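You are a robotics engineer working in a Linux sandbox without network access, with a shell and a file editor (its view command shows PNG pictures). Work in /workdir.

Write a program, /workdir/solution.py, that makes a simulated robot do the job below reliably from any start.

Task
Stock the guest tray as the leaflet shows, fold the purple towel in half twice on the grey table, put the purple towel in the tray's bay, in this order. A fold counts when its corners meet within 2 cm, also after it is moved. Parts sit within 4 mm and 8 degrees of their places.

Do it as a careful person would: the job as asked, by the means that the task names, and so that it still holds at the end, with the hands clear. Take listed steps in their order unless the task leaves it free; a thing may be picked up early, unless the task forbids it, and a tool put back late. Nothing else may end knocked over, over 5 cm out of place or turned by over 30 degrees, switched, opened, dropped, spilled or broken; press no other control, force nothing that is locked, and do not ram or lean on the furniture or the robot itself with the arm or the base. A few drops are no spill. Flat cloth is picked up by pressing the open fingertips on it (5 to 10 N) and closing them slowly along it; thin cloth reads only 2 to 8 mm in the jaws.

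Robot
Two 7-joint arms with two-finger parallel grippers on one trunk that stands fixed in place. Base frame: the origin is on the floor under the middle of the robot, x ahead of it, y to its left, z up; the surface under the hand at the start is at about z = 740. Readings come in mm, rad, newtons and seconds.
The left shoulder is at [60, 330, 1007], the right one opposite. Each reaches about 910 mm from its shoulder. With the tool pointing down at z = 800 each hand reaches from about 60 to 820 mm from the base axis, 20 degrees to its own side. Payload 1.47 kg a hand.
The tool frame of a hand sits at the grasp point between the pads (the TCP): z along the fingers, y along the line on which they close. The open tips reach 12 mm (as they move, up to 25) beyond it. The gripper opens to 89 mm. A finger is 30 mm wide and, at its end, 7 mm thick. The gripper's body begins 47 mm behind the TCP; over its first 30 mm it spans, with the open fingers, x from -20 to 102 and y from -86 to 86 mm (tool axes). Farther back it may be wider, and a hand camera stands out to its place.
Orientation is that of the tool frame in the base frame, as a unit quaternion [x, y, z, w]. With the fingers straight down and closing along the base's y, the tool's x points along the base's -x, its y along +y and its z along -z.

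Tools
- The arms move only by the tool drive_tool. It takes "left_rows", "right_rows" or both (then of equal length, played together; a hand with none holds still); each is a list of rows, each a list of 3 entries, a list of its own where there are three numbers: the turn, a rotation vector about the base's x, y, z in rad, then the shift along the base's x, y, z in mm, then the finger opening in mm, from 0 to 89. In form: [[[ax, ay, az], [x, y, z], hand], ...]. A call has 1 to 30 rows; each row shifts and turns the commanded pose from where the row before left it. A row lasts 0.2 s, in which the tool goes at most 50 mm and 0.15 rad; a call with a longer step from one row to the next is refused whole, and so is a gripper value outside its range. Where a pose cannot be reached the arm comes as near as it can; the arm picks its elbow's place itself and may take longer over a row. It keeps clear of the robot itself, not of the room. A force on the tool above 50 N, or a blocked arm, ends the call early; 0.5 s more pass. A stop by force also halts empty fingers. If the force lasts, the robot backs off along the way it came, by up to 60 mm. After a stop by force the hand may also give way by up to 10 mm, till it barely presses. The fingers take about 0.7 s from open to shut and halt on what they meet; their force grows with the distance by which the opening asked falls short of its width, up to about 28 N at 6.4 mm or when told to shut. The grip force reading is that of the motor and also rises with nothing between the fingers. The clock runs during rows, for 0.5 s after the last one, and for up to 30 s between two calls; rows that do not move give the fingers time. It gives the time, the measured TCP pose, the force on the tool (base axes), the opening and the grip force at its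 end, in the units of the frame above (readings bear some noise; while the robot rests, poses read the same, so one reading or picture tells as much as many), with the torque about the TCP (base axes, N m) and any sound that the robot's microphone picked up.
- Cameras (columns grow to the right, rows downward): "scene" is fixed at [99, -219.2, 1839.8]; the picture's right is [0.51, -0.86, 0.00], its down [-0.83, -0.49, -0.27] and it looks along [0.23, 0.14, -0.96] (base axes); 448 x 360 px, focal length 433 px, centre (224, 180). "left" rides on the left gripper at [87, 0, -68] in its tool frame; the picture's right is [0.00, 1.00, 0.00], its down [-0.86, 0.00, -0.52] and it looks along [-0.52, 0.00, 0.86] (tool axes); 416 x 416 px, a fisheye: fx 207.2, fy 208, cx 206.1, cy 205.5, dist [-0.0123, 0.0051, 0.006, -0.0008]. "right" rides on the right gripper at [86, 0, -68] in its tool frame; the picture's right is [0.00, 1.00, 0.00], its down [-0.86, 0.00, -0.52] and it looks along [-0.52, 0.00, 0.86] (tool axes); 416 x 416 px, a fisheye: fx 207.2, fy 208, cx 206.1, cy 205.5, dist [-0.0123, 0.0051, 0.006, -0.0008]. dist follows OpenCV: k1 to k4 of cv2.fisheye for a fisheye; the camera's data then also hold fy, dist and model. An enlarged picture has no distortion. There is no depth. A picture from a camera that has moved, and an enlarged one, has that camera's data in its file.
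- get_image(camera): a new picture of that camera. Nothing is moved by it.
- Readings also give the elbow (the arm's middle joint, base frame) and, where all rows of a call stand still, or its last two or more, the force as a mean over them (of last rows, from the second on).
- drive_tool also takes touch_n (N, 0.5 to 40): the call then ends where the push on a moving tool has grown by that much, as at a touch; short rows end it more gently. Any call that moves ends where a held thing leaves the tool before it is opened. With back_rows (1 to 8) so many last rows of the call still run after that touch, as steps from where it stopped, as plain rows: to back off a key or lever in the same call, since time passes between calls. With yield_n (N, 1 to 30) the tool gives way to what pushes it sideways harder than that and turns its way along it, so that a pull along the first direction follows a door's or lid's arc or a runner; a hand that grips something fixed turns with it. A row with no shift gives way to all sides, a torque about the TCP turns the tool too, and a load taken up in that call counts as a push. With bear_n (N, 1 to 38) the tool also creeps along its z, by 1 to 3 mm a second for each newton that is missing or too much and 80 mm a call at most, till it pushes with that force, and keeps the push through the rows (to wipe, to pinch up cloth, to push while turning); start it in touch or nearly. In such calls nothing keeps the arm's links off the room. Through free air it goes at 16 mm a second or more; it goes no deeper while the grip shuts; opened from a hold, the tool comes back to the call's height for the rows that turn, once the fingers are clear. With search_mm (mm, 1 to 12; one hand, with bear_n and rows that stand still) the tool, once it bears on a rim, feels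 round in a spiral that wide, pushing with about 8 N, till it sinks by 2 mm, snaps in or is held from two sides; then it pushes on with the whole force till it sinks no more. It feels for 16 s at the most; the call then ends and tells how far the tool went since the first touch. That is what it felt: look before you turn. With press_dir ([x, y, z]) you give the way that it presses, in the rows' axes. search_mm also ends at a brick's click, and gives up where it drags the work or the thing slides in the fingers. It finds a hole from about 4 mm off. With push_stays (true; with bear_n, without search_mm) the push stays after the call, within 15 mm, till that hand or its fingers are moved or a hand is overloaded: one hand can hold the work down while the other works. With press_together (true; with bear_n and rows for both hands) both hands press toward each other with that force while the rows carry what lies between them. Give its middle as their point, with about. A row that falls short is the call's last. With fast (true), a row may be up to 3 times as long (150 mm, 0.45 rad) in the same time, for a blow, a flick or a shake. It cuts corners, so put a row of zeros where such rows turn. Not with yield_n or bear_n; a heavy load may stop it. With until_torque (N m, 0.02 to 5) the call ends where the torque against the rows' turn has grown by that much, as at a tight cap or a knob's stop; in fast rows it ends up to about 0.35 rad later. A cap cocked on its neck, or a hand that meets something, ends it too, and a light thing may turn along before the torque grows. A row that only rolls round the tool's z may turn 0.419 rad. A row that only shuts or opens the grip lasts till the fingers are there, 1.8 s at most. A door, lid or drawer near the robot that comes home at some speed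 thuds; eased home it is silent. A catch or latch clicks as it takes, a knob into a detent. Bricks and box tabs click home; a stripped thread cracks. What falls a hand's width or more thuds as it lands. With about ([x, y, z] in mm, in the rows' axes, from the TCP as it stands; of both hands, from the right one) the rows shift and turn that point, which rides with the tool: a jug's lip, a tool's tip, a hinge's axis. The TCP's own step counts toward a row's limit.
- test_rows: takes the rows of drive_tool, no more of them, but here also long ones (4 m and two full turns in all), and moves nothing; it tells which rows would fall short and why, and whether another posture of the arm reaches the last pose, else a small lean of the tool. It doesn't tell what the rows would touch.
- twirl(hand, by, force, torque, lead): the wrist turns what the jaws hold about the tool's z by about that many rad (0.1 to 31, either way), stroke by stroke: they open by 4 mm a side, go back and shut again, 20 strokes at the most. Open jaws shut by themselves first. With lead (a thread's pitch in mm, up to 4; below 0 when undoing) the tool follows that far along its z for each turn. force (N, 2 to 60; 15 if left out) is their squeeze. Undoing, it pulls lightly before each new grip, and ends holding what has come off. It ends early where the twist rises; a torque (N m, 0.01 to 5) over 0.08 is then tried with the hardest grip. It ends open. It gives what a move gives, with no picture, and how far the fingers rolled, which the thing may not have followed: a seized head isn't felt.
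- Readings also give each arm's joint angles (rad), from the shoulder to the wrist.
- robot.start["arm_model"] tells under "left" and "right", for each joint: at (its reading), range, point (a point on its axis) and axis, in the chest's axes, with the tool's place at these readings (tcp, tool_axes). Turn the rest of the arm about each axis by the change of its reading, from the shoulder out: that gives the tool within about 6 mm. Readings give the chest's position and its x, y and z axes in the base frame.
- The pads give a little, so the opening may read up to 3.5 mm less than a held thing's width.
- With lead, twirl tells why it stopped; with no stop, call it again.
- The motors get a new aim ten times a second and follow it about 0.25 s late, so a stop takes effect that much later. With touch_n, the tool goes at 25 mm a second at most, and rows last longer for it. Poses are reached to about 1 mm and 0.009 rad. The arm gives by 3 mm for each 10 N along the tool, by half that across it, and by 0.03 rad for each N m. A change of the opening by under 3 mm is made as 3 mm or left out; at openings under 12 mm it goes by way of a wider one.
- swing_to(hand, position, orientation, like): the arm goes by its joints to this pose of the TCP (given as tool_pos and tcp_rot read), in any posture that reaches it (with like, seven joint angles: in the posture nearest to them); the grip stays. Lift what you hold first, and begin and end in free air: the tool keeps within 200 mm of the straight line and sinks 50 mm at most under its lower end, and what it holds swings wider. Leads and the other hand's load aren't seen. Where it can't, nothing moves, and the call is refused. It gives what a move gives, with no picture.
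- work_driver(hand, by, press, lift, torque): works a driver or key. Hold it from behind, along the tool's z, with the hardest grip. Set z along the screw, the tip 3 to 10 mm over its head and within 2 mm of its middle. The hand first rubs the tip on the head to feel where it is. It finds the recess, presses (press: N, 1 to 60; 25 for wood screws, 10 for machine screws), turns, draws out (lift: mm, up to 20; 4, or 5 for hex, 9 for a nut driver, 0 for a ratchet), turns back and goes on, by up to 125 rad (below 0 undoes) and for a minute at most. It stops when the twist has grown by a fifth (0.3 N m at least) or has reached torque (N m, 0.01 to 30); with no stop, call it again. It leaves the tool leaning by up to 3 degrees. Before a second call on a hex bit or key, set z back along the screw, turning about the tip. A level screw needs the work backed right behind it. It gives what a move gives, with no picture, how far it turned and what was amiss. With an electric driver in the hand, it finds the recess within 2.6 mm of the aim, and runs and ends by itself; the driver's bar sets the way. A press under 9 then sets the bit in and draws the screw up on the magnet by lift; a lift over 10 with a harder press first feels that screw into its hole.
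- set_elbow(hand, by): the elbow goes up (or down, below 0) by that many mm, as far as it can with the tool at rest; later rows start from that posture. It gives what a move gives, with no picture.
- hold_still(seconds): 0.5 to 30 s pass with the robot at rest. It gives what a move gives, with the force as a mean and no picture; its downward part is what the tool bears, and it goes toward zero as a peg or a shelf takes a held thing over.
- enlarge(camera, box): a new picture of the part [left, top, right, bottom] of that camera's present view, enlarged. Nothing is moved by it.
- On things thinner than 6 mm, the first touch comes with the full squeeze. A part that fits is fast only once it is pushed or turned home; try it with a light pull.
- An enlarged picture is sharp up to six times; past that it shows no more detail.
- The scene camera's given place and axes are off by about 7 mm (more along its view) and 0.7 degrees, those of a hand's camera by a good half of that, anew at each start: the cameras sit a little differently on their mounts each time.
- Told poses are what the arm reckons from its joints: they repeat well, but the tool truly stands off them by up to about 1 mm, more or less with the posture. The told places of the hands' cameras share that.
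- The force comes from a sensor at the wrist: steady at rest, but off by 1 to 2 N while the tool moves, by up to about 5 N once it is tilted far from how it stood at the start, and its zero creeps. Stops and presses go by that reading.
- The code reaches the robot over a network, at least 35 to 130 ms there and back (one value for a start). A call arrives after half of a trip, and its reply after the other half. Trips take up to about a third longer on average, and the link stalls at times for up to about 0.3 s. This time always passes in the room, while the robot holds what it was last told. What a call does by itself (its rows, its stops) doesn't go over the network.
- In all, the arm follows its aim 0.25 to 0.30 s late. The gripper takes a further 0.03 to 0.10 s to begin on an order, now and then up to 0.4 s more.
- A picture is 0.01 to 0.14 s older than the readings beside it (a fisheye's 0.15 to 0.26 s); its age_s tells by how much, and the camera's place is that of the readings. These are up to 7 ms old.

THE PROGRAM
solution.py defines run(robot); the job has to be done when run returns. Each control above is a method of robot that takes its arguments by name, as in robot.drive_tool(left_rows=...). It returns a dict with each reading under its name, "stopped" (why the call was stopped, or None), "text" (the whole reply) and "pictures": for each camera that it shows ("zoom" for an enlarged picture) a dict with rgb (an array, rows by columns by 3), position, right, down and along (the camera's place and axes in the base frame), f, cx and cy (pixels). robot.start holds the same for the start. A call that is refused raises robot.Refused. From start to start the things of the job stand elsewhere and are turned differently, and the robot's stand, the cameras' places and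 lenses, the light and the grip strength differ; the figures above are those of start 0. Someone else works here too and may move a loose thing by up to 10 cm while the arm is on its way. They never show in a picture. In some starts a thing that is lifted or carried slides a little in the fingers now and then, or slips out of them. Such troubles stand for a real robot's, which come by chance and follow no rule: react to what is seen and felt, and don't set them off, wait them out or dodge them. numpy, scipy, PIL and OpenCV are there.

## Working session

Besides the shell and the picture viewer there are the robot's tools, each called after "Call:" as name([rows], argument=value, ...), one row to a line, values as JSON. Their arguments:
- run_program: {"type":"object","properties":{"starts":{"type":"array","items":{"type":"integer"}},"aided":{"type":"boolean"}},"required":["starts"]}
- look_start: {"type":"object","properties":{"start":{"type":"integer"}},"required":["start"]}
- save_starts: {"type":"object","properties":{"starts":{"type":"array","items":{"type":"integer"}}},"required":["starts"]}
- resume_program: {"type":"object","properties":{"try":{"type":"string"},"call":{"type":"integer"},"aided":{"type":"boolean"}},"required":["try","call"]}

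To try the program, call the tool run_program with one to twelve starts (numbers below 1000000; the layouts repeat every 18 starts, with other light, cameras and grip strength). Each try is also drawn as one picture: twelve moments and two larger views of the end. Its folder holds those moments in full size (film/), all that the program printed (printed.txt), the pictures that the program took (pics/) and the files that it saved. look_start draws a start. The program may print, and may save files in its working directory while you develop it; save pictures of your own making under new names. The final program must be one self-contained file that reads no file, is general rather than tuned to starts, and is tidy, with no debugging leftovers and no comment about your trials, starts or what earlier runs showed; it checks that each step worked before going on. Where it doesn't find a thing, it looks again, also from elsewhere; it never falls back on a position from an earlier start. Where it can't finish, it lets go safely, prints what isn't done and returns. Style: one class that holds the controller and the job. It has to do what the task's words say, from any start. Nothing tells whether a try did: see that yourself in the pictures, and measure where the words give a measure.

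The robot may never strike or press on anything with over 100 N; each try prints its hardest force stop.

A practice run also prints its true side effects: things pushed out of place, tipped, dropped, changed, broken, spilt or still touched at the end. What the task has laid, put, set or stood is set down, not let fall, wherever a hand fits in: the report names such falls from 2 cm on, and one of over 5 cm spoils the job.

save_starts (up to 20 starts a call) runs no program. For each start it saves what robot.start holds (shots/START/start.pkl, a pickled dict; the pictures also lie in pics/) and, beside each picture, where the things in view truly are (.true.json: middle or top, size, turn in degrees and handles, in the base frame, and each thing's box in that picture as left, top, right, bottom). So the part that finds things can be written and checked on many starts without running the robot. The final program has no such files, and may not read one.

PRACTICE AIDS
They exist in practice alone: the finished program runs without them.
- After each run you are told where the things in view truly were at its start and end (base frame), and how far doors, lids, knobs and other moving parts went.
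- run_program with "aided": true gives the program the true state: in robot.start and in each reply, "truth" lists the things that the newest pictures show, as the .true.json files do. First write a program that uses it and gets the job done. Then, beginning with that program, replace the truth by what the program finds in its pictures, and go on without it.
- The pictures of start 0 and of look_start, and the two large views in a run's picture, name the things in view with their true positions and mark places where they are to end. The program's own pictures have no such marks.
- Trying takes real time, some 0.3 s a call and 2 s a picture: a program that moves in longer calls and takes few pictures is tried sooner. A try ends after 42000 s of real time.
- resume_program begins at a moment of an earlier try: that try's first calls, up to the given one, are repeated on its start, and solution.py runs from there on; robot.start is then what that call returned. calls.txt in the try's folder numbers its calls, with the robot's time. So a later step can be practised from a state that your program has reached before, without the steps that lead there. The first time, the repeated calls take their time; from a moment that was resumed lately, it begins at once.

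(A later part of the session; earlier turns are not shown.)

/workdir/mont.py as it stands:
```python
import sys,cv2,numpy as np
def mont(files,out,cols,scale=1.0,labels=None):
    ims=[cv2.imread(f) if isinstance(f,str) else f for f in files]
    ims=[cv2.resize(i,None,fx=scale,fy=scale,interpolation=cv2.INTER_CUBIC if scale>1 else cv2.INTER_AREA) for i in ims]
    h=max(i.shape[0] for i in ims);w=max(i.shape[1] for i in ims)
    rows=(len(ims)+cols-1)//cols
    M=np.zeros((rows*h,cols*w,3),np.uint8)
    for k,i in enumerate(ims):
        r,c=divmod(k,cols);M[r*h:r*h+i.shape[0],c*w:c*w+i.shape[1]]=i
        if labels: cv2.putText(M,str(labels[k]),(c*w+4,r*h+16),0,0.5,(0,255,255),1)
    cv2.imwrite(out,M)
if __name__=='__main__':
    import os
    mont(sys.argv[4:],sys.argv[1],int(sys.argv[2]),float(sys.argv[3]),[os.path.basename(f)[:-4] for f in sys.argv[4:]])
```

```bash
cd /workdir && cat src/c_vision.py src/d_find.py
```

```text
# ------------------------------------------------------------------------------------------ vision

# How far the shift and the turn of a free thing, and of one that rests level, may be from a guess.
FREE_DOUBT = (9, 9, 5, 0.1, 0.1, 0.3)
LEVEL_DOUBT = (9, 9, 0.01, 1e-4, 1e-4, 0.3)


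def eye_pose(view):
    return view.tool @ view.camera.correction @ view.mount


def project(view, points):
    """Pixel places of points; those behind the camera land far outside the picture."""
    x, y, z = np.moveaxis(inward(eye_pose(view), points), -1, 0)
    if view.fisheye is None:
        scale = 1 / np.maximum(z, 1e-3)
    else:
        off = np.hypot(x, y) + 1e-9
        angle = np.minimum(np.arctan2(off, z), 1.6)
        square, (k1, k2, k3, k4) = angle * angle, view.fisheye
        scale = angle * (1 + square * (k1 + square * (k2 + square * (k3 + square * k4)))) / off
    return np.stack([x * scale, y * scale], -1) * view.focal + view.centre


def sample(image, pixels):
    places = np.clip(pixels - 0.5, -9, 999).astype(np.float32)
    return cv2.remap(image, places, None, cv2.INTER_LINEAR)


def make_view(picture, camera, tool, opening):
    """A picture with its camera, in Lab colours, and the part of it that shows the room."""
    axes = Rotation.from_matrix(np.array([picture[name] for name in ("right", "down", "along")]).T).as_matrix()
    view = SimpleNamespace(mount=inverse(tool) @ frame(picture["position"], axes), camera=camera, tool=tool,
                           focal=np.array([picture["f"], picture.get("fy", picture["f"])]),
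                           centre=np.array([picture["cx"], picture["cy"]]),
                           fisheye=np.array(picture["dist"]) if picture.get("model") else None)
    rgb = cv2.GaussianBlur(np.asarray(picture["rgb"], np.float32), (0, 0), 0.7)
    rows, columns = np.indices(rgb.shape[:2])
    room = np.ones(rgb.shape[:2], np.uint8)
    if view.fisheye is not None:
        room[np.hypot(columns - view.centre[0], rows - view.centre[1]) > 1.07 * view.focal[0]] = 0
        room[rows > view.centre[1] + 0.6 * view.focal[1]] = 0
    for solid in gripper_blocks(opening)[4:]:
        corners = solid[:3] + box_corners(solid[3:6] + 1)
        pixels = np.clip(project(view, outward(tool, corners)), -9999, 9999)
        cv2.fillConvexPoly(room, cv2.convexHull(pixels.astype(np.int32)), 0)
    view.room = cv2.erode(room, np.ones((5, 5), np.uint8), borderValue=0).astype(np.float32)
    if camera.grey is None:
        camera.grey = table_grey(view, rgb)
    view.rgb = rgb * (0.55 / camera.grey)
    view.lab = cv2.cvtColor(np.clip(view.rgb * 0.75, 0, 1), cv2.COLOR_RGB2Lab)
    view.colours = {}
    return view


def table_grey(view, rgb):
    """The colour of the grey table in a wide picture: the commonest of its pale colours."""
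    ground = ground_grid(eye_pose(view)[:2, 3], 260, 5, TABLE)
    pixels = project(view, ground)
    colours = sample(rgb, pixels)[sample(view.room, pixels) > 0.5]
    pale = colours[(np.ptp(colours, axis=1) < 0.27 * colours.max(1)) & (colours.max(1) > 60)]
    pale = pale[pale.sum(1) >= np.percentile(pale.sum(1), 35)]
    return np.median(pale, 0).astype(np.float32)


def ground_grid(middle, reach, cell, z):
    """A level grid of points; x grows with the column and y with the row."""
    x, y = np.meshgrid(*(at + np.arange(-far, far + cell / 2, cell) for at, far in zip(middle, np.ones(2) * reach)))
    return np.stack([x, y, np.full_like(x, z, float)], -1)


def outline(shape, eye):
    """Points and directions of the edges that a shape shows to an eye in its own frame."""
    loops = [line for line in shape.lines if eye[2] > line[0, 2] + 5 or not shape.hulls]
    for hull in shape.hulls:
        rays = hull - eye
        ahead = unit(rays.mean(0))
        right = unit(np.cross(ahead, [0.31, 0.55, 0.13]))
        flat = rays @ np.c_[right, np.cross(ahead, right)] / np.maximum(rays @ ahead, 1)[:, None]
        loops.append(hull[cv2.convexHull(flat.astype(np.float32), returnPoints=False)[:, 0]])
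    points, directions = zip(*(along(loop, shape.spacing) for loop in loops))
    return np.concatenate(points), np.concatenate(directions)


def in_sight(view, points, thing, others):
    """Which points on a thing are hidden neither by the gripper, nor by itself or others."""
    seen = sample(view.room, project(view, points)[None])[0] > 0.5
    eye = eye_pose(view)[:3, 3]
    rays = points[:, None] + unit(eye - points)[:, None] * np.r_[2.5, 5, 8:130:7][:, None]
    for other in [thing] + [other for other in others if other is not thing]:
        local = inward(other.pose, rays[seen])
        near = (np.abs(local) < other.shape.half + 3).all(-1)
        hidden = np.zeros(near.shape, bool)
        hidden[near] = distance(other.shape.blocks, local[near]) < (-0.7 if other is thing else other.shape.halo)
        seen[seen] = ~hidden.any(1)
    return seen


def match_edges(view, thing, others, reach):
    """For each visible point of a thing's outline, the likeliest edge within reach in a picture.

    Gives the points, the growth of their image offset per mm, that offset and the edge's clearness.
    """
    points, directions = outline(thing.shape, inward(thing.pose, eye_pose(view)[:3, 3]))
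    points, directions = outward(thing.pose, points), directions @ thing.pose[:3, :3].T
    seen = in_sight(view, points, thing, others)
    if seen.sum() < 8:
        return None
    points, directions = points[seen], directions[seen]
    pixels = project(view, points)
    slopes = project(view, points[:, None] + np.eye(3)) - pixels[:, None]
    tangents = unit(np.einsum("ni,nij->nj", directions, slopes))
    normals = tangents[:, ::-1] * [-1, 1]
    growth = np.einsum("nij,nj->ni", slopes, normals)
    span = max(2.0, reach * np.median(np.linalg.norm(growth, axis=1)))
    steps = np.arange(-np.ceil(span) - 2, np.ceil(span) + 3)
    strips = [sample(view.lab, (pixels + side * tangents)[:, None] + normals[:, None] * steps[:, None])
              for side in (-1.5, 0, 1.5)]
    across = np.linalg.norm(np.gradient(sum(strips) / 3, axis=1), axis=2)
    lengthwise = np.linalg.norm(strips[2] - strips[0], axis=2) / 3
    before, middle, after = across[:, :-2], across[:, 1:-1], across[:, 2:]
    strength = np.maximum(middle - 1.5 * lengthwise[:, 1:-1], 0) ** 2
    clearness = strength / (strength + 0.8 ** 2) * ((middle >= before) & (middle > after))
    best = np.argmax(clearness * middle ** 0.3 * np.exp(-2 * (steps[1:-1] / span) ** 2), axis=1)
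    before, middle, after, clearness = (v[np.arange(len(best)), best] for v in (before, middle, after, clearness))
    offset = steps[1:-1][best] + np.clip((after - before) / (2 * (2 * middle - before - after) + 1e-6), -1, 1)
    return points, growth, offset, clearness


def fit(things, views, others=(), reaches=(5, 3, 2, 1.2, 1), doubt=FREE_DOUBT, axes=np.eye(3), camera=None):
    """Move things until their outlines lie on the edges in the views, and rate each by its support.

    doubt tells how far shift and turn, in the given axes, may depart from the first guess. With a
    camera, the place of that camera on its hand is found too.
    """
    size = 6 * len(things) + 6
    stiffness = np.diag(1 / np.r_[np.tile(doubt, len(things)), np.ones(6)] ** 2)
    frames = np.kron(np.eye(size // 3), axes)
    stiffness = frames @ stiffness @ frames.T
    if camera:
        stiffness[-6:, -6:] = camera.stiffness
    gone = np.zeros(size)
    for reach in reaches:
        equations, offsets, weights, spans = [], [], [], []
        for index, thing in enumerate(things):
            support = count = 0
            for view in views:
                matches = match_edges(view, thing, others, reach)
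                if matches is None:
                    continue
                points, growth, offset, clearness = matches
                scale = np.linalg.norm(growth, axis=1)
                noise = np.hypot(0.4, 0.2 * scale)
                rows = np.zeros((len(points), size))
                rows[:, 6 * index:6 * index + 6] = np.c_[growth, np.cross(points - thing.pose[:3, 3], growth)]
                if view.camera is camera:
                    local = growth @ view.tool[:3, :3]
                    rows[:, -6:] = -np.c_[local, np.cross(inward(view.tool, points), local)]
                equations.append(rows / noise[:, None])
                offsets.append(offset / noise)
                weights.append(clearness / 6)
                spans.append(np.maximum(1, reach * scale / noise / 3))
                support += np.sum(clearness * np.exp(-(offset / noise / 2.5) ** 2))
                count += len(points)
            thing.support, thing.seen = support / (count + 15), count
        if not equations:
            return None
        equations, offsets, weights, spans = map(np.concatenate, (equations, offsets, weights, spans))
        step = np.zeros(size)
        for tighten in (2, 1, 1, 1):
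            weighted = equations.T * (weights / (1 + ((equations @ step - offsets) / spans / tighten) ** 2))
            firmness = weighted @ equations + stiffness
            step = np.linalg.solve(firmness, weighted @ offsets - stiffness @ gone)
        gone += step
        for thing, move in zip(things, step.reshape(-1, 6)):
            thing.pose = frame(thing.pose[:3, 3] + move[:3], turn(move[3:]) @ thing.pose[:3, :3])
        if camera:
            camera.correction = frame(step[-6:-3], turn(step[-3:])) @ camera.correction
    return firmness[-6:, -6:]


def calibrate_on_fingers(views):
    """Find a camera's place from its open fingers, which alone stay dark in all its wide pictures."""
    view = SimpleNamespace(**vars(views[0]))
    camera = view.camera
    lightness = np.minimum(np.max([each.lab[..., 0] for each in views], 0), 30)
    view.lab, view.room = np.dstack([lightness] * 3), np.ones_like(view.room)
    fingers = make_thing("fingers", view.tool)
    camera.stiffness = np.diag(1 / np.array([6, 4, 6, 0.002, 0.002, 0.003]) ** 2)
    firmness = fit([fingers], [view], reaches=(14, 10, 7, 5, 3, 2, 1), doubt=[1e-4] * 3 + [1e-6] * 3, camera=camera)
    if fingers.support > 0.35:
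        camera.stiffness = 4 * firmness
    else:
        camera.correction = np.eye(4)


def colour_map(view, name):
    """How much each pixel has the colour of a thing, from 0 to 1."""
    if name not in view.colours:
        hue, tolerance, saturation = COLOURS[name]
        light, a, b = np.moveaxis(view.lab, -1, 0)
        off = np.abs(wrap(np.arctan2(b, a) - np.radians(hue))) / np.radians(tolerance)
        vivid = np.hypot(a, b) / (light + 16) / saturation
        share = np.clip(2.5 - 2 * off, 0, 1) * np.clip(5 * vivid - 4.5, 0, 1) * (light > 4)
        view.colours[name] = share.astype(np.float32)
    return view.colours[name]


def mosaic(views, name, ground):
    """How much the points of a grid have the colour of a thing, as a mean over views."""
    total, count = 0, 0.2
    for view in views:
        pixels = project(view, ground)
        room = sample(view.room, pixels)
        total, count = total + room * sample(colour_map(view, name), pixels), count + room
    return total / count


def peaks(scores, count, apart):
    """Layer, row and column of the best few separate maxima in a stack of score maps."""
    best, found = scores.max(0), []
    for _ in range(count):
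        row, column = np.unravel_index(best.argmax(), best.shape)
        found.append((scores[:, row, column].argmax(), row, column))
        best[max(row - apart, 0):row + apart + 1, max(column - apart, 0):column + apart + 1] = -9
    return found


def spectra(stencils, shape):
    """Fourier transforms that slide centred stencils over a map of some shape."""
    half = stencils.shape[1] // 2
    padded = np.zeros((len(stencils), *(fft.next_fast_len(side + half + 1) for side in shape)), np.complex64)
    padded[:, :2 * half + 1, :2 * half + 1] = stencils
    return fft.fft2(np.roll(padded, (-half, -half), (1, 2))).conj()


def slide(transforms, field):
    spectrum = fft.fft2(field.astype(np.complex64), transforms.shape[1:])
    return np.array([fft.ifft2(spectrum * each)[:len(field), :field.shape[1]].real for each in transforms])


def outline_scores(points, directions, views, ground, yaws):
    """How well a level outline, at each yaw and place of a grid, meets edges that run its way."""
    cell = ground[0, 1, 0] - ground[0, 0, 0]
    size = int(np.linalg.norm(points[:, :2], axis=1).max() / cell) + 2
    stencils = np.zeros((len(yaws), 2 * size + 1, 2 * size + 1), np.complex64)
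    for stencil, spin in zip(stencils, np.exp(1j * yaws)):
        places = (points[:, 0] + 1j * points[:, 1]) * spin / cell + size * (1 + 1j)
        normals = 1j * (directions[:, 0] + 1j * directions[:, 1]) * spin
        np.add.at(stencil, (np.rint(places.imag).astype(int), np.rint(places.real).astype(int)), normals ** 2)
    transforms = spectra(stencils / len(points), ground.shape[:2])
    scores, cover = np.zeros((len(yaws), *ground.shape[:2]), np.float32), 0.7
    for view in views:
        pixels = project(view, ground)
        weight = sample(view.room, pixels) * np.clip(2.2 * unit(eye_pose(view)[:3, 3] - ground)[..., 2] - 0.9, 0, 1)
        down, across = np.gradient(sample(view.lab, pixels), axis=(0, 1))
        field = ((across + 1j * down) ** 2).sum(2)
        field = ndimage.gaussian_filter(field / (np.abs(field) + 1.2 ** 2) * weight, 0.7)
        for score, match in zip(scores, slide(transforms, field)):
            score += 0.25 * match + 0.75 * cv2.dilate(match, np.ones((5, 5), np.uint8))
        cover = cover + ndimage.uniform_filter(weight, size)
    return scores / cover.astype(np.float32)


def beside(thing, points, margin):
    """Which points lie off the ground that a level thing covers."""
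    return (np.abs(inward(thing.pose, points)) > thing.shape.half + margin)[..., :2].any(-1)


def outline_guesses(name, views, zone, skip):
    """Level poses within a zone, and not on the things to skip, at which a flat thing's outline shows."""
    shape = SHAPES[name]
    points, directions = outline(shape, np.array([0, 0, 5000.0]))
    top = 5 if name == "soap" else points[:, 2].max()
    middle = (points.max(0) + points.min(0)) * [0.5, 0.5, 0] + UP * top
    large = name in ("tray", "board")
    yaws = np.radians(np.arange(0, 360 if name == "tray" else 180, 3 if large else 6))
    ground = ground_grid(*zone, 3 if large else 2, TABLE + top + (0 if large else shape.half[2] + 7))
    scores = outline_scores(points - middle, directions, views, ground, yaws)
    if name in COLOURS:
        scores *= 0.2 + ndimage.uniform_filter(mosaic(views, name, ground), int(shape.half[1] / 2))
    for thing in skip:
        scores *= beside(thing, ground, 10)
    return [frame(ground[row, column], turn(UP * yaws[layer])) @ frame(-middle)
            for layer, row, column in peaks(scores, 3, 10)]


def colour_guesses(name, views, zone):
    """Standing and lying poses within a zone that would fill a round thing with its colour."""
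    radius = SHAPES[name].half[0]
    standing = np.mean([mosaic(views, name, ground_grid(*zone, 2, TABLE + z)) for z in (25, 45, 65, 85)], 0)
    ground = ground_grid(*zone, 2, TABLE + 4 + radius)
    flat = mosaic(views, name, ground)
    guesses = [frame([*ground[row, column, :2], TABLE + 48])
               for _, row, column in peaks(cv2.GaussianBlur(standing, (0, 0), radius / 4)[None], 2, 12)
               if standing[row, column] > 0.25]
    yaws = np.radians(np.arange(0, 180, 7.5))
    stencils = np.array([(np.abs(ground_grid((0, 0), 50, 2, 0) @ turn(UP * yaw)) < [41, radius, 1]).all(2)
                         for yaw in yaws])
    scores = slide(spectra(stencils / stencils.sum((1, 2), keepdims=True), flat.shape), flat)
    for layer, row, column in peaks(scores, 2, 25):
        if scores[layer, row, column] > 0.3:
            guesses += [frame(ground[row, column], turn(UP * yaws[layer]) @ turn([0, way * np.pi / 2, 0]))
                        for way in (-1, 1)]
    return guesses


def colour_share(thing, views, others):
    """The share of a thing's visible outside that has its colour."""
    hits = count = 0
    for view in views:
        points, _ = outline(thing.shape, inward(thing.pose, eye_pose(view)[:3, 3]))
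        points = outward(thing.pose, points)
        points = points[in_sight(view, points, thing, others)]
        if len(points):
            inside = project(view, 0.75 * points + 0.25 * thing.pose[:3, 3])
            hits, count = hits + sample(colour_map(view, thing.name), inside[None]).sum(), count + len(points)
    return hits / (count + 5)


def rating(thing, views, others):
    """How well a fitted thing agrees with the views; above SURE it is taken to be there."""
    if thing.name not in COLOURS:
        return thing.support
    return thing.support * min(1, colour_share(thing, views, others) / 0.6)


def refit(name, pose, views, others, reaches=(7, 5, 3, 2, 1.2), **options):
    """A thing fitted to the views from a first guess, with its rating."""
    thing, others = make_thing(name, pose), [other for other in others if other.name != name]
    options.setdefault("doubt", LEVEL_DOUBT if name in GROUNDS else FREE_DOUBT)
    fit([thing], views, others, reaches, **options)
    thing.rating = rating(thing, views, others)
    return thing


def ground_height(points, things):
    """The height of the table, or of the board, towel or tray on it, under each of some points."""
    heights = np.full(len(points), TABLE)
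    for ground in (thing for thing in things if thing.name in GROUNDS):
        for solid in ground.shape.blocks:
            over = (np.abs(inward(ground.pose, points) - solid[:3]) < solid[3:6])[:, :2].all(1)
            heights[over] = np.maximum(heights[over], TABLE + solid[2] + solid[5])
    return heights


def levelled(name, pose, others):
    """The nearest pose in which a part rests level on the ground under its middle."""
    axis, half = pose[:3, 2], SHAPES[name].half
    standing = abs(axis[2]) > 0.7
    rotation = turn(arc_between(axis, UP * np.sign(axis[2]) if standing else unit(axis * [1, 1, 0]))) @ pose[:3, :3]
    height = ground_height(pose[None, :3, 3], others)[0] + (half[2] if standing else half[0] - 3 * (name == "mug"))
    return frame([*pose[:2, 3], height], rotation)


def refit_resting(name, pose, views, others):
    """Like refit, but a part is tried both level and leaning, as it does over the board's edge."""
    tries = [refit(name, pose, views, others)]
    level = levelled(name, tries[0].pose, others)
    if name in FLAT:
        tries += [refit(name, level @ frame(rotation=turn(lean)), views, others)
                  for lean in ([0.22, 0, 0], [-0.22, 0, 0], [0, 0.22, 0], [0, -0.22, 0])]
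    best = max(tries, key=lambda thing: thing.rating)
    resting = refit(name, level, views, others, doubt=LEVEL_DOUBT)
    if resting.rating > 0.88 * best.rating:
        return resting
    points = outward(best.pose, surface_points(best.shape.blocks, 8))
    sunk = (ground_height(points, [other for other in others if other.name != "tray"]) - points[:, 2]).max()
    best.pose = shifted(best.pose, UP * np.clip(sunk - 1, 0, 4))
    return best


def find(name, views, zone, others, skip=()):
    """A thing as found within a zone (middle and reach), or None."""
    guesses = colour_guesses(name, views, zone) if name in ROUND else outline_guesses(name, views, zone, skip)
    best = max((refit(name, guess, views, others) for guess in guesses), key=lambda thing: thing.rating, default=None)
    if best and name in PARTS:
        best = refit_resting(name, best.pose, views, others)
    return best if best and best.rating > SURE else None


def find_seats(tray, views):
    """Where the leaflet puts each part, in the tray's frame; a bottle goes into the ring of its colour."""
    def agreement(rings):
        return sum(mosaic(views, name, outward(tray.pose, circle(18, 25, *ring))[None]).mean()
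                   for name, ring in zip(BOTTLES, rings))
    rings = max(permutations(RINGS), key=agreement)
    places = {**SEATS, **{name: (*ring, 48) for name, ring in zip(BOTTLES, rings)}}
    return {name: frame(place) for name, place in places.items()}


def find_leaflet(views, tray):
    """The leaflet, from where its cream and brown paper begins behind the other things."""
    ground, yaws = ground_grid((660, -100), (140, 520), 4, TABLE + 2), np.radians(np.arange(-20, 21, 2.0))
    paper = np.maximum(mosaic(views, "cream", ground), mosaic(views, "board", ground)) * beside(tray, ground, 30)
    x, y, _ = np.moveaxis(np.array([ground_grid((0, 0), 272, 4, 0) @ turn(UP * yaw) for yaw in yaws]), -1, 0)
    stencils = 2.0 * ((x > 2) & (x < 40) & (np.abs(y) < 210)) - ((np.abs(x) < 40) & (np.abs(y) < 250))
    layer, row, column = peaks(slide(spectra(stencils, paper.shape), paper), 1, 1)[0]
    return make_thing("leaflet", frame([*ground[row, column, :2], TABLE], turn(UP * yaws[layer])))


def find_walls(views):
    """The walls beside the table, from where its grey gives way to cream on the left."""
    ground, surplus = ground_grid((500, 580), (160, 180), 4, TABLE), 0
    for view in views:
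        pixels = project(view, ground)
        surplus = surplus + (sample(view.room, pixels) * (sample(colour_map(view, "cream"), pixels) - 0.6)).sum(1)
    return make_thing("walls", frame([500, ground[np.cumsum(surplus).argmin(), 0, 1], TABLE]))


def find_towel(views, height):
    """The towel with its size and corners (near left, near right, far right, far left), or None."""
    ground = ground_grid((450, -100), (300, 600), 2, TABLE + height)
    purple = cv2.morphologyEx((mosaic(views, "towel", ground) > 0.5).astype(np.uint8), cv2.MORPH_OPEN, np.ones((3, 3)))
    joined = cv2.morphologyEx(purple, cv2.MORPH_CLOSE, np.ones((23, 23)))
    borders, _ = cv2.findContours(joined, cv2.RETR_EXTERNAL, cv2.CHAIN_APPROX_NONE)
    border = max(borders, key=cv2.contourArea, default=None)
    if border is None or cv2.contourArea(border) < 1500:
        return None
    points = ground[border[:, 0, 1], border[:, 0, 0]]
    axes = frame(rotation=turn(UP * wrap(4 * np.radians(cv2.minAreaRect(border)[2])) / 4))
    local, corners = inward(axes, points), []
    for diagonal in np.array([[-1, 1, 0], [-1, -1, 0], [1, -1, 0], [1, 1, 0]]):
        corner = local[(local @ diagonal).argmax()].copy()
        inside = (corner - local) * diagonal
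        for axis in (0, 1):
            edge = (inside[:, axis] < 12) & (np.abs(inside[:, 1 - axis] - 32) < 20)
            corner[axis] = local[edge, axis].mean() if edge.any() else corner[axis]
        corners.append(corner - 1.5 * diagonal)
    corners = outward(axes, corners)
    ahead = corners[2] + corners[3] - corners[0] - corners[1]
    towel = make_thing("towel", frame([*corners.mean(0)[:2], TABLE], turn(UP * heading(ahead))))
    towel.corners, towel.border = corners, points
    towel.size = np.ptp(inward(towel.pose, points), axis=0)[:2] - 4
    towel.rating = 4 * cv2.contourArea(border) / np.prod(towel.size + 4)
    return towel
```

```bash
cd /workdir && cat dev/debug.py dev/cl.py dev/lib0.py dev/fk.py dev/ds.py
```

```text
# ---- dev only
import pickle, time, traceback, builtins
def log(*a):
    with open('out.txt','a') as f: builtins.print(*a,file=f)
np.set_printoptions(precision=1,suppress=True,linewidth=200)
NAMES={'dish':'white soap dish','rack':'bamboo soap rack','soap':'orange guest soap','mug':'blue tooth mug','green':'green guest bottle','pink':'pink guest bottle','yellow':'yellow guest bottle','tray':'bamboo guest tray','board':'toiletries board','towel':'purple towel','leaflet':'guest tray leaflet'}
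def fk(m,q):
    P=np.array(m['point'],float); A=np.array(m['axis'],float)
    for i in range(7):
        r=turn(A[i]*(q[i]-m['at'][i])); P[i+1:]=(P[i+1:]-P[i])@r.T+P[i]; A[i+1:]=A[i+1:]@r.T
    return P,A
class Spy:
    elbow=wrist=0
    def __init__(s,robot): s.r=robot; s.start=robot.start; s.Refused=robot.Refused; s.calls=0; s.truth={}; s.pics=0
    def __getattr__(s,k):
        def call(**a):
            s.calls+=1; r=getattr(s.r,k)(**a); s.last=r
            if k in('get_image','enlarge'):
                T=r.get('truth') or []; T=T['things'] if isinstance(T,dict) else T
                s.truth={t['name']:t for t in T} if k=='get_image' and a['camera']=='scene' else {**s.truth,**{t['name']:t for t in T}}
            if 'left_joint angles' in r:
                P,A=fk(s.start['arm_model']['left'],r['left_joint angles']); e=max((P[3]+150*A[3])[1],0); w=(P[5]+120*A[5])[1]
                s.elbow=max(s.elbow,e); s.wrist=max(s.wrist,w)
            if r.get('stopped'): log('      stop:',r['stopped'][:70])
            if k=='test_rows' and 'every row' not in r['text']: log('      test:',r['text'][:150])
            if 'sound' in r and r['sound']: log('      sound:',r['sound'])
            return r
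        return call
class Debug(GuestTrayJob):
    depth=0
    def look(s,hand,*a,**k):
        v=super().look(hand,*a,**k); r=s.robot
        pickle.dump(dict(n=r.pics,hand=hand,picture=next(iter(r.last['pictures'].values())),tool=v.tool,width=s.width(hand),correction=v.camera.correction.copy(),grey=v.camera.grey,
                         things={n:t.pose for n,t in s.things.items()},truth=dict(r.truth),clock=s.reading['clock']),open('views.pkl','ab'))
        r.pics+=1; return v
    def note(s,t):
        super().note(t); s.tell(t)
    def tell(s,t):
        T=s.robot.truth.get(NAMES.get(t.name)); e=''
        if T and t.name=='towel': e='size %s err %s'%(t.size,(t.corners-T['own_corners'])[:,:2].round().astype(int).tolist())
        elif T and t.name=='leaflet': e='err %s'%(t.pose[:2,3]-T['centre'][:2]+[96.5,0])
        elif T: e='err %s tilt %.0f/%s yaw %.1f'%((t.pose[:3,3]-T['centre'])[:3 if t.name in PARTS else 2],np.degrees(np.arccos(min(1,t.pose[2,2]))),T['tilt'],(np.degrees(heading(t.pose[:3,0]))-T['yaw']+90)%180-90 if t.name not in ROUND else 0)
        log('    pic%d %s %s yaw %.0f r%.2f'%(s.robot.pics-1,t.name,t.pose[:3,3],np.degrees(heading(t.pose[:3,0])),t.rating),e)
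        pickle.dump(dict(n=s.robot.pics-1,name=t.name,pose=t.pose),open('notes.pkl','ab'))
    def prepare(s):
        super().prepare()
        for n in('tray','board'): s.tell(s.things[n])
        for h in HANDS: log('   cam',h,s.cameras[h].correction[:3,3],1e3*Rotation.from_matrix(s.cameras[h].correction[:3,:3]).as_rotvec())
    def plan(s,*a):
        p=super().plan(*a)
        if p: log('   plan',p.name,p.hand,'direct' if p.direct else p.goal[:3,3],'cost %.1f w%.0f/%.0f'%(p.cost,p.width,p.opening),'lean/swivel',np.array([[np.linalg.norm(posture(p.hand,q)[0]),posture(p.hand,q)[1]] for q in(p.take,p.put)]).ravel())
        return p
    def set_grip(s,h,o):
        super().set_grip(h,o); log('    grip %.0f -> %.1f %.0fN'%(o,s.width(h),s.reading[h+'_grip_force']),s.pose(h)[:3,3],'F',s.reading[h+'_ft_force'])
    def measure_load(s,*a):
        old=s.load.hold; super().measure_load(*a)
        log('    hold change',(s.load.hold-old)[:3,3],np.degrees(turn_between(old,s.load.hold)))
    def drive(s,paths,*a,**k):
        r=super().drive(paths,*a,**k)
        if 'touch_n' in k or k.get('step')==10:
            for h,p in paths.items(): log('    ','touch' if 'touch_n' in k else 'servo',r,(s.pose(h)-p[-1])[:3,3],1e3*turn_between(p[-1],s.pose(h)),'F',s.reading[h+'_ft_force'])
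        return r
    def check(s,h,n):
        super().check(h,n); log('    misfit',misfit(n,s.things[n].pose,s.seat(n))*[1,1,57.3],n in s.seated)
def traced(name):
    f=getattr(Debug,name)
    def g(s,*a,**k):
        log('%s%s %s [t%.0f c%d cpu%.0f]'%(' '*s.depth,name,' '.join(str(x) for x in a if isinstance(x,(str,bool,int))),s.reading['clock'],s.robot.calls,time.process_time())); s.depth+=1
        try: return f(s,*a,**k)
        except Exception as e:
            if not hasattr(e,'told'): e.told=1; log('  !! TROUBLE',repr(e)[:200])
            raise
        finally: s.depth-=1
    setattr(Debug,name,g)
for name in 'prepare stock pick put search let_go swing fold_towel stow_towel arrange_towel drag fold_near fold_left carry_towel pinch release look_at_towel'.split():
    if hasattr(Debug,name): traced(name)
def run(robot):
    job=Debug(Spy(robot))
    try: job.work()
    except Exception: log(traceback.format_exc()); builtins.print('CRASH')
    log('END t%.0f calls %d pics %d cpu %.0f'%(job.reading['clock'],job.robot.calls,job.robot.pics,time.process_time()),'left bulges %.0f %.0f'%(job.robot.elbow,job.robot.wrist))
Z=np.array([0,0,1.])
def unit(v): v=np.array(v,float); return v/np.linalg.norm(v)
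def flat(v): return unit([v[0],v[1],0])
def facing(d,yaw0):
    a=np.arctan2(d[1],d[0])-np.pi/2
    return a+np.pi*np.round((yaw0-a)/np.pi)
def look(b):
    for c in ('scene','right','left'):
        t=b.truth('purple towel',b.r.get_image(camera=c))
        if t: return np.array(t['own_corners']),t
def stack(b,tag):
    c,t=look(b); m=np.array(t['centre']); g=m-c.mean(0)
    an=np.arctan2(g[1],g[0])+np.arctan2(61,86); a=np.array([np.cos(an),np.sin(an),0]); l=np.cross(Z,a); D=c[:,None]-c[None]
    print('%-7s'%tag,' '.join('%3d,%3d,%2d'%((x-c[0])@a,(x-c[0])@l,x[2]-740) for x in c[[0,3,2,1]]),'top %d'%(t['top_z']-740),'SPREAD %.0f'%np.linalg.norm(D[...,:2],axis=2).max(),'at',c[0][:2],'%.0f deg'%np.degrees(an))
    return c,a,l,m
def leaned(d,lam,yaw0):
    return Rot.from_rotvec(np.cross(d,Z)*lam).as_matrix()@down(facing(d,yaw0))
def tcp(inner,d,lam,o):
    z=d*np.sin(lam)-Z*np.cos(lam); y=d*np.cos(lam)+Z*np.sin(lam)
    return inner-y*o/2-z*tip(o)
def innertip(b,h,d):
    R=b.rot(h); y=R[:,1]*np.sign(R[:,1]@d); o=b.st[h+'_gripper_width']
    return b.pos(h)+R[:,2]*tip(o)+y*o/2
def tips(b,h): return b.pos(h)+b.rot(h)[:,2]*25
def sweep(d,lam,os,z=None):
    P=[tcp(Z*(0 if z is None else z(o)),d,lam,o) for o in os]
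    return [[[0,0,0],list(q-p),float(o)] for p,q,o in zip(P,P[1:],os[1:])]
def pinch(b,E,d,Y,dist,lam,top,shut,F=7):
    o=min(89,(dist+10)/np.cos(lam)); z=max(top+3,746+o*np.sin(lam))
    P={h:np.r_[(E[h]+d*dist)[:2],z] for h in E}
    b.both({h:[(tcp(P[h]+Z*60,d,lam,o),leaned(d,lam,Y[h]),o)] for h in E})
    b.both({h:[(tcp(P[h],d,lam,o),None,o)] for h in E},v=25)
    b.play({h:[[[0,0,0],[0,0,0],o]]*7+sweep(d,lam,np.linspace(o,shut,9))+[[[0,0,0],[0,0,0],0]]*2 for h in E},bear_n=F)
    for h in E: b.op[h]=0; print('  pinch w',b.st[h+'_gripper_width'],b.st[h+'_grip_force'],innertip(b,h,d)-P[h]*[1,1,0])
def release(b,hs,d,lam,o,floor):
    rows={}
    for h in hs:
        zi=innertip(b,h,d)[2]; w=b.st[h+'_gripper_width']
        rows[h]=sweep(d,lam,np.linspace(w,o,7),lambda x:max(0,floor+(x+7)*np.sin(lam)-zi) if x>w else 0); b.op[h]=o
    b.play(rows); b.both({h:[(b.pos(h)+Z*25,None,None),(b.pos(h)+Z*90,None,None)] for h in hs},v=25)
def arc(b,ends,d,Y,l0,l1,height,t0=0,t1=1,n=10,S=None):
    ways={}; S=S or {h:tips(b,h) for h in ends}
    for h,e in ends.items():
        s=S[h]; w=[]
        for t in np.linspace(0,1,n+1)[1:]:
            if not t0+1e-6<t<=t1+1e-6: continue
            Q=leaned(d,l0+(-l1-l0)*t,Y[h])
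            p=s+(e-s)*(1-np.cos(np.pi*t))/2+[0,0,height*np.sin(np.pi*t)]
            w.append((p-Q[:,2]*25,Q,None))
        ways[h]=w
    b.both(ways,v=30)
    if t1==1: print('  tip err',[tips(b,h)-ends[h] for h in ends])
    return S
def home(b,h,p,yaw,q7):
    b.up(b.r.swing_to(hand=h,position=list(map(float,p)),orientation=list(Rot.from_matrix(down(yaw)).as_quat()),like=[0.5,-0.2,-0.2,2.1,0,1.2,q7]))
KEYS=[97.2, -17.2, 237.0, 71.3, 112.6, 23.9, 118.0, 49.9, 170.1, 5.2, 111.5]
def folds(b,lean1=0.1,H1=95,g1=35,s2=75,g2=48,lean2=0.4,H2=70,over=8,sh=8,ax=0):
    Y={'left':1.5*np.pi,'right':-1.5*np.pi}
    home(b,'left',[430,195,1000],Y['left'],1.9); home(b,'right',[430,-195,1000],Y['right'],1.9)
    c,_=look(b); a=flat(c[2]+c[3]-c[0]-c[1]); l=np.cross(Z,a)
    P={'left':c[0]+a*70-l*40,'right':c[1]+a*70+l*40}
    b.both({h:[(np.r_[P[h][:2],860],None,20),(np.r_[P[h][:2],747+25],None,None)] for h in P})
    b.play({h:[[[0,0,0],[0,0,0],20]]*4+[[[0,0,0],[-8,-8,0],20]]*3 for h in P},bear_n=4)
    b.both({h:[(b.pos(h)+[0,0,80],None,None)] for h in P})
    c,_=look(b); a=flat(c[2]+c[3]-c[0]-c[1]); l=np.cross(Z,a)
    pinch(b,{'left':c[3]-l*25,'right':c[2]+l*25},-a,Y,g1,0,746,7)
    c,_=look(b); z=757
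    E=lambda c:{'left':np.r_[(c[0]-l*(25-sh)+a*(g1+8))[:2],z],'right':np.r_[(c[1]+l*(25+sh)+a*(g1+8))[:2],z]}
    S=arc(b,E(c),-a,Y,0,lean1,H1,0,0.7); c,_=look(b); arc(b,E(c),-a,Y,0,lean1,H1,0.7,1,S=S)
    release(b,Y,a,lean1,g1+12,747)
    print('  q',np.array([b.st[h+'_joint angles'] for h in Y]).round(1).tolist())
    b.both({h:[(b.pos(h)+[80,0,40],down(Y[h]),None)] for h in Y})
    b.both({'left':[([450,380,1000],down(Y['left']),None)],'right':[([380,-200,900],down(-np.pi),50)]})
    c,t=look(b); print('FOLD1',np.array([(c[3]-c[0])@a,(c[3]-c[0])@l,c[3][2]-740]),np.array([(c[2]-c[1])@a,(c[2]-c[1])@l,c[2][2]-740]),'top',t['top_z']-740,c[0]); b.pic('right',[56,80,356,380],'fold1')
    h='right'; Y={h:-np.pi}; l=flat(c[0]-c[1]); a=np.cross(l,Z)
    pinch(b,{h:c[1]+a*s2},l,Y,g2,0.1,754,9)
    c,_=look(b)
    E=lambda c:{h:np.r_[(c[0]+a*(s2+ax)-l*(g2-over))[:2],770]}
    S=arc(b,E(c),l,Y,0.1,lean2,H2,0,0.7); c,_=look(b); arc(b,E(c),l,Y,0.1,lean2,H2,0.7,1,S=S)
    release(b,Y,-l,lean2,g2+20,754)
    b.go(h,np.r_[(c[0]+a*60-l*60)[:2],880],down(-np.pi)); b.pic(h,[56,80,356,380],'fold2')
    return stack(b,'FOLD2')
def carry(b,S,s,dist,lam,lam2,drag,tag,dx=0):
    c,a,l,m=S; h='right'; d=l; e=m+a*(s-86)-l*59; Y={h:-np.pi}; L=122-dist; Lb=L+22
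    pinch(b,{h:e},d,Y,dist,lam,769,18); p=tips(b,h)
    def W(u,z,ln):
        R=leaned(d,ln,Y[h]); return (p+d*u+Z*z-R[:,2]*25,R,None)
    b.both({h:[W(L*0.2,L*0.6,lam),W(L*0.7,Lb+5,(lam+lam2)/2),W(L*0.9,Lb+35,lam2)]},v=20); print('  w',b.st[h+'_gripper_width']); b.pic(h,[56,80,356,380],tag+'lift')
    p=p+a*dx
    b.both({h:[W(L+drag+10,Lb+30,lam2),W(L+drag+5,Lb+12,lam2),W(0.55*L+drag*0.6,0.72*Lb,lam2),W(0.2*L+drag*0.3,0.35*Lb,(lam+lam2)/2),W(0,3,lam)]},v=20)
    release(b,Y,d,lam,min(89,(dist+14)/np.cos(lam)),742)
    b.go(h,np.r_[m[:2],880],down(-np.pi)); b.pic(h,[56,80,356,380],tag+'end')
    return stack(b,tag)
import numpy as np, pickle, time
from scipy.spatial.transform import Rotation as Rot
from PIL import Image
R0=np.diag([-1.,1,-1])
def down(yaw,pitch=0,roll=0):
    return Rot.from_euler('z',yaw).as_matrix()@R0@Rot.from_euler('y',pitch).as_matrix()@Rot.from_euler('x',roll).as_matrix()
class B:
    def __init__(s,robot):
        s.r=robot; s.st=dict(robot.start); s.op={h:min(89,s.st[h+'_gripper_width']+0.2) for h in('left','right')}; s.n=0; s.log=[]
    def up(s,r):
        s.st.update(r)
        if r.get('stopped'): print('STOP',r['stopped'])
        return r
    def pos(s,h): return np.array(s.st[h+'_tool_pos'],float)
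    def rot(s,h): return Rot.from_quat(s.st[h+'_tcp_rot']).as_matrix()
    def rows(s,h,way,n=None,v=45,w=0.14):
        p,R=s.pos(h),s.rot(h); out=[]
        for k,(q,Q,o) in enumerate(way):
            q=p if q is None else np.array(q,float); Q=R if Q is None else Q
            if o is not None: s.op[h]=o
            rv=Rot.from_matrix(Q@R.T).as_rotvec()
            m=n[k] if n else max(1,int(np.ceil(max(np.linalg.norm(q-p)/v,np.linalg.norm(rv)/w))))
            out+=[[list(rv/m),list((q-p)/m),float(s.op[h])]]*m; p,R=q,Q
        return out
    def play(s,rows,**k):
        n=len(next(iter(rows.values())))
        for i in range(0,n,30):
            r=s.up(s.r.drive_tool(**{h+'_rows':v[i:i+30] for h,v in rows.items()},**k))
            if r['stopped']: break
        return r
    def go(s,h,p=None,R=None,o=None,v=45,**k): return s.play({h:s.rows(h,[(p,R,o)],v=v)},**k)
    def both(s,ways,v=45,**k):
        n=None
        for h,w in ways.items():
            p,R=s.pos(h),s.rot(h); m=[]
            for q,Q,o in w:
                q=p if q is None else np.array(q,float); Q=R if Q is None else Q
                m.append(max(1,int(np.ceil(max(np.linalg.norm(q-p)/v,np.linalg.norm(Rot.from_matrix(Q@R.T).as_rotvec())/0.14))))); p,R=q,Q
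            n=m if n is None else list(np.maximum(n,m))
        return s.play({h:s.rows(h,w,n=[int(x) for x in n]) for h,w in ways.items()},**k)
    def pic(s,c,box=None,tag=''):
        r=s.r.get_image(camera=c) if box is None else s.r.enlarge(camera=c,box=[int(b) for b in box])
        p=dict(next(iter(r['pictures'].values())))
        p['truth']=r.get('truth'); p['cam']=c; p['tag']=tag
        for h in('left','right'): p[h+'_T']=(s.pos(h),s.rot(h),s.st[h+'_gripper_width'])
        s.log.append(p); Image.fromarray(p['rgb']).save(f'p{s.n:02d}_{tag}.png'); s.n+=1
        pickle.dump(s.log,open('log.pkl','wb')); return p
    def px(s,h,X):
        c=np.array([87,0,-68.]); al=np.array([-0.5185,0,0.8551]); ri=np.array([0,1.,0]); dn=np.cross(al,ri)
        d=(np.atleast_2d(X)-s.pos(h))@s.rot(h)-c; x,y,z=d@ri,d@dn,d@al
        r=np.hypot(x,y)+1e-9; t=np.arctan2(r,z); return np.c_[206+207*t*x/r,205.5+208*t*y/r]
    def zoom(s,h,X,rad,tag=''):
        X=np.array(X,float); u=s.px(h,[X+[a*rad,b*rad,0] for a,b in((1,0),(-1,0),(0,1),(0,-1))])
        lo,hi=u.min(0),u.max(0); c=(lo+hi)/2; e=(hi-lo).max()/2
        return s.pic(h,np.clip([c[0]-e,c[1]-e,c[0]+e,c[1]+e],0,416),tag)
    def truth(s,name,p=None):
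        T=(p or s.st)['truth']; T=T['things'] if isinstance(T,dict) else T
        return next((t for t in T if t['name']==name),None)
    def say(s,h,t=''): print(t,h,s.st['clock'],s.pos(h),'F',s.st[h+'_ft_force'],'w',s.st[h+'_gripper_width'],s.st[h+'_grip_force'])
def tip(o): return float(np.interp(o,[0,15,28,44,56,70,89],[24.6,25.2,25.1,23.7,22,18.8,12.5]))
def corners(b):
    r=b.r.get_image(camera='scene'); t=b.truth('purple towel',r)
    print('towel',None if t is None else (np.array(t['own_corners']).astype(int).tolist(),t['top_z'],t['lies_open']))
    return None if t is None else np.array(t['own_corners'])
def pinch(b,hs,o,force=7,n=12):
    b.play({h:[[[0,0,0],[0,0,-2],o]]*12 for h in hs},touch_n=2) if len(hs)==1 else None
    rows=[[[0,0,0],[0,0,0],o]]*5+[[[0,0,0],[0,0,0],float(x)] for x in np.linspace(o,0,n+1)[1:]]+[[[0,0,0],[0,0,0],0]]*3
    r=b.play({h:rows for h in hs},bear_n=force)
    for h in hs: b.op[h]=0; b.say(h,'pinched')
import builtins
def print(*a):
    with open('out.txt','a') as f: builtins.print(*a,file=f)
np.set_printoptions(precision=0,suppress=True)
import pickle,numpy as np
from scipy.spatial.transform import Rotation as Rot
M=pickle.load(open('/workdir/shots/0/start.pkl','rb'))['arm_model']
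def fk(h,q):
    m=M[h]; P=np.array(m['point']+[m['tcp']])+[0,0,1007]; A=np.array(m['axis']+[[0,0,1.]]); R=np.array(m['tool_axes']).T
    for i in range(7):
        r=Rot.from_rotvec(A[i]*(q[i]-m['at'][i])).as_matrix(); P[i+1:]=(P[i+1:]-P[i])@r.T+P[i]; A[i+1:]=A[i+1:]@r.T; R=r@R
    return P,A,R
if __name__=='__main__':
  np.set_printoptions(precision=2,suppress=True,linewidth=170)
  for tag,q in (('blocked',[0.24,-0.33,-0.05,2.2,-0.06,1.26,-1.74]),('11.4',[0.13,-0.41,-0.13,2.55,-0.06,1.0,-1.53]),('16.3 pushed',[-0.23,-0.5,0.03,2.62,-0.01,1.03,-0.22]),('21.3 pushed',[-0.02,-0.54,0.3,2.64,0.2,1.02,0.15]),('25.4',[0.07,-0.21,0.63,2.33,0.15,0.99,0.6]),('28.9',[-0.25,-0.3,0.72,2.38,0.23,1.0,1.89]),('31.4',[-0.4,-0.42,0.32,2.54,0.16,1.01,1.38]),('L1 ok',[0.32,-0.48,-0.28,2.39,-0.13,1.23,-1.45]),('L1 ok',[0.13,-0.48,0.18,2.6,0.09,1.02,0.24]),('L1 ok',[-0.08,-0.52,-0.14,2.63,-0.08,1.02,-0.16])):
    P,A,R=fk('left',q); print(tag,'elbow',P[3].round(),'axis',A[3],'housing130 y',(P[3]+130*A[3]).round(),'wrist',P[5].round(),(P[5]+100*A[5]).round(),'tcp',P[7].round())
import pickle,glob,sys,os,time
sys.path.insert(0,'/workdir')
from mont import mont
for f in sorted(glob.glob('/workdir/src/[a-d]_*.py')): exec(compile(open(f).read(),f,'exec'))
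np.set_printoptions(precision=2,suppress=True,linewidth=170)
def load(path):
    if isinstance(path,int): path=glob.glob('/workdir/runs/01[89]_start%d'%(path+18))[0]
    L=pickle.load(open(path+'/log.pkl','rb')); C={h:SimpleNamespace(correction=np.eye(4),grey=None) for h in HANDS}; V=[]; T={}
    for p in L:
        h=p['cam']; q,R,o=p[h+'_T']; v=make_view(p,C[h],frame(q,R),o); v.tag=p['tag']; v.hand=h; V.append(v)
        for t in p['truth'] or []: T.setdefault(t['name'],t)
    return V,C,T
def draw(v,things=(),s=1,others=(),col=(255,0,0)):
    im=np.clip(v.rgb*255,0,255).astype('u1'); im[v.room<0.5]//=2; im=cv2.resize(im,None,fx=s,fy=s,interpolation=cv2.INTER_CUBIC)
    for t in things:
        P,_=outline(t.shape,inward(t.pose,eye_pose(v)[:3,3])); P=outward(t.pose,P); P=P[in_sight(v,P,t,others)]
        for u in project(v,P)*s:
            if 0<=u[0]<im.shape[1]-1 and 0<=u[1]<im.shape[0]-1: im[int(u[1]),int(u[0])]=col
    return im[...,::-1].copy()
def show(ims,cols,s=1,labels=None): mont(ims,'/workdir/v/a.png',cols,s,labels)
def measure(lines,S,reach=1.2,tags=None,names=None):
    """per loop: shift x,y,z and growth in x,y"""
    for k,line in enumerate(lines):
        A=[];B=[];Wt=[]; c=(line.max(0)+line.min(0))/2; h=np.ptp(line,axis=0)/2+1e-6
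        for th,W in S:
            t=SimpleNamespace(shape=SimpleNamespace(**{**vars(th.shape),'lines':[line],'hulls':[]}),pose=th.pose)
            for v in W:
                if tags and v.tag not in tags: continue
                m=match_edges(v,t,(),reach)
                if m is None: continue
                P,g,o,w=m; P=(inward(th.pose,P)-c)/h; g=g@th.pose[:3,:3]; n=np.hypot(0.4,0.2*np.linalg.norm(g,axis=1))
                A.append(np.c_[g,g[:,:2]*P[:,:2]]/n[:,None]); B.append(o/n); Wt.append(w)
        A,B,Wt=map(np.concatenate,(A,B,Wt)); x=np.zeros(5)
        for i in range(12):
            w=Wt/(1+(A@x-B)**2); x=np.linalg.solve((A.T*w)@A+np.eye(5),(A.T*w)@B)
        print(k,'centre',c+x[:3],'size',2*(h[:2]+x[3:]),'was',c,2*h[:2],'support %.2f'%w.mean())
NAMES={'dish':'white soap dish','rack':'bamboo soap rack','soap':'orange guest soap','mug':'blue tooth mug','green':'green guest bottle','pink':'pink guest bottle','yellow':'yellow guest bottle'}
def loadc(n):
    V,C,T=load(n)
    for h in HANDS: calibrate_on_fingers([v for v in V if v.hand==h and v.fisheye is not None])
    return V,C,T
```

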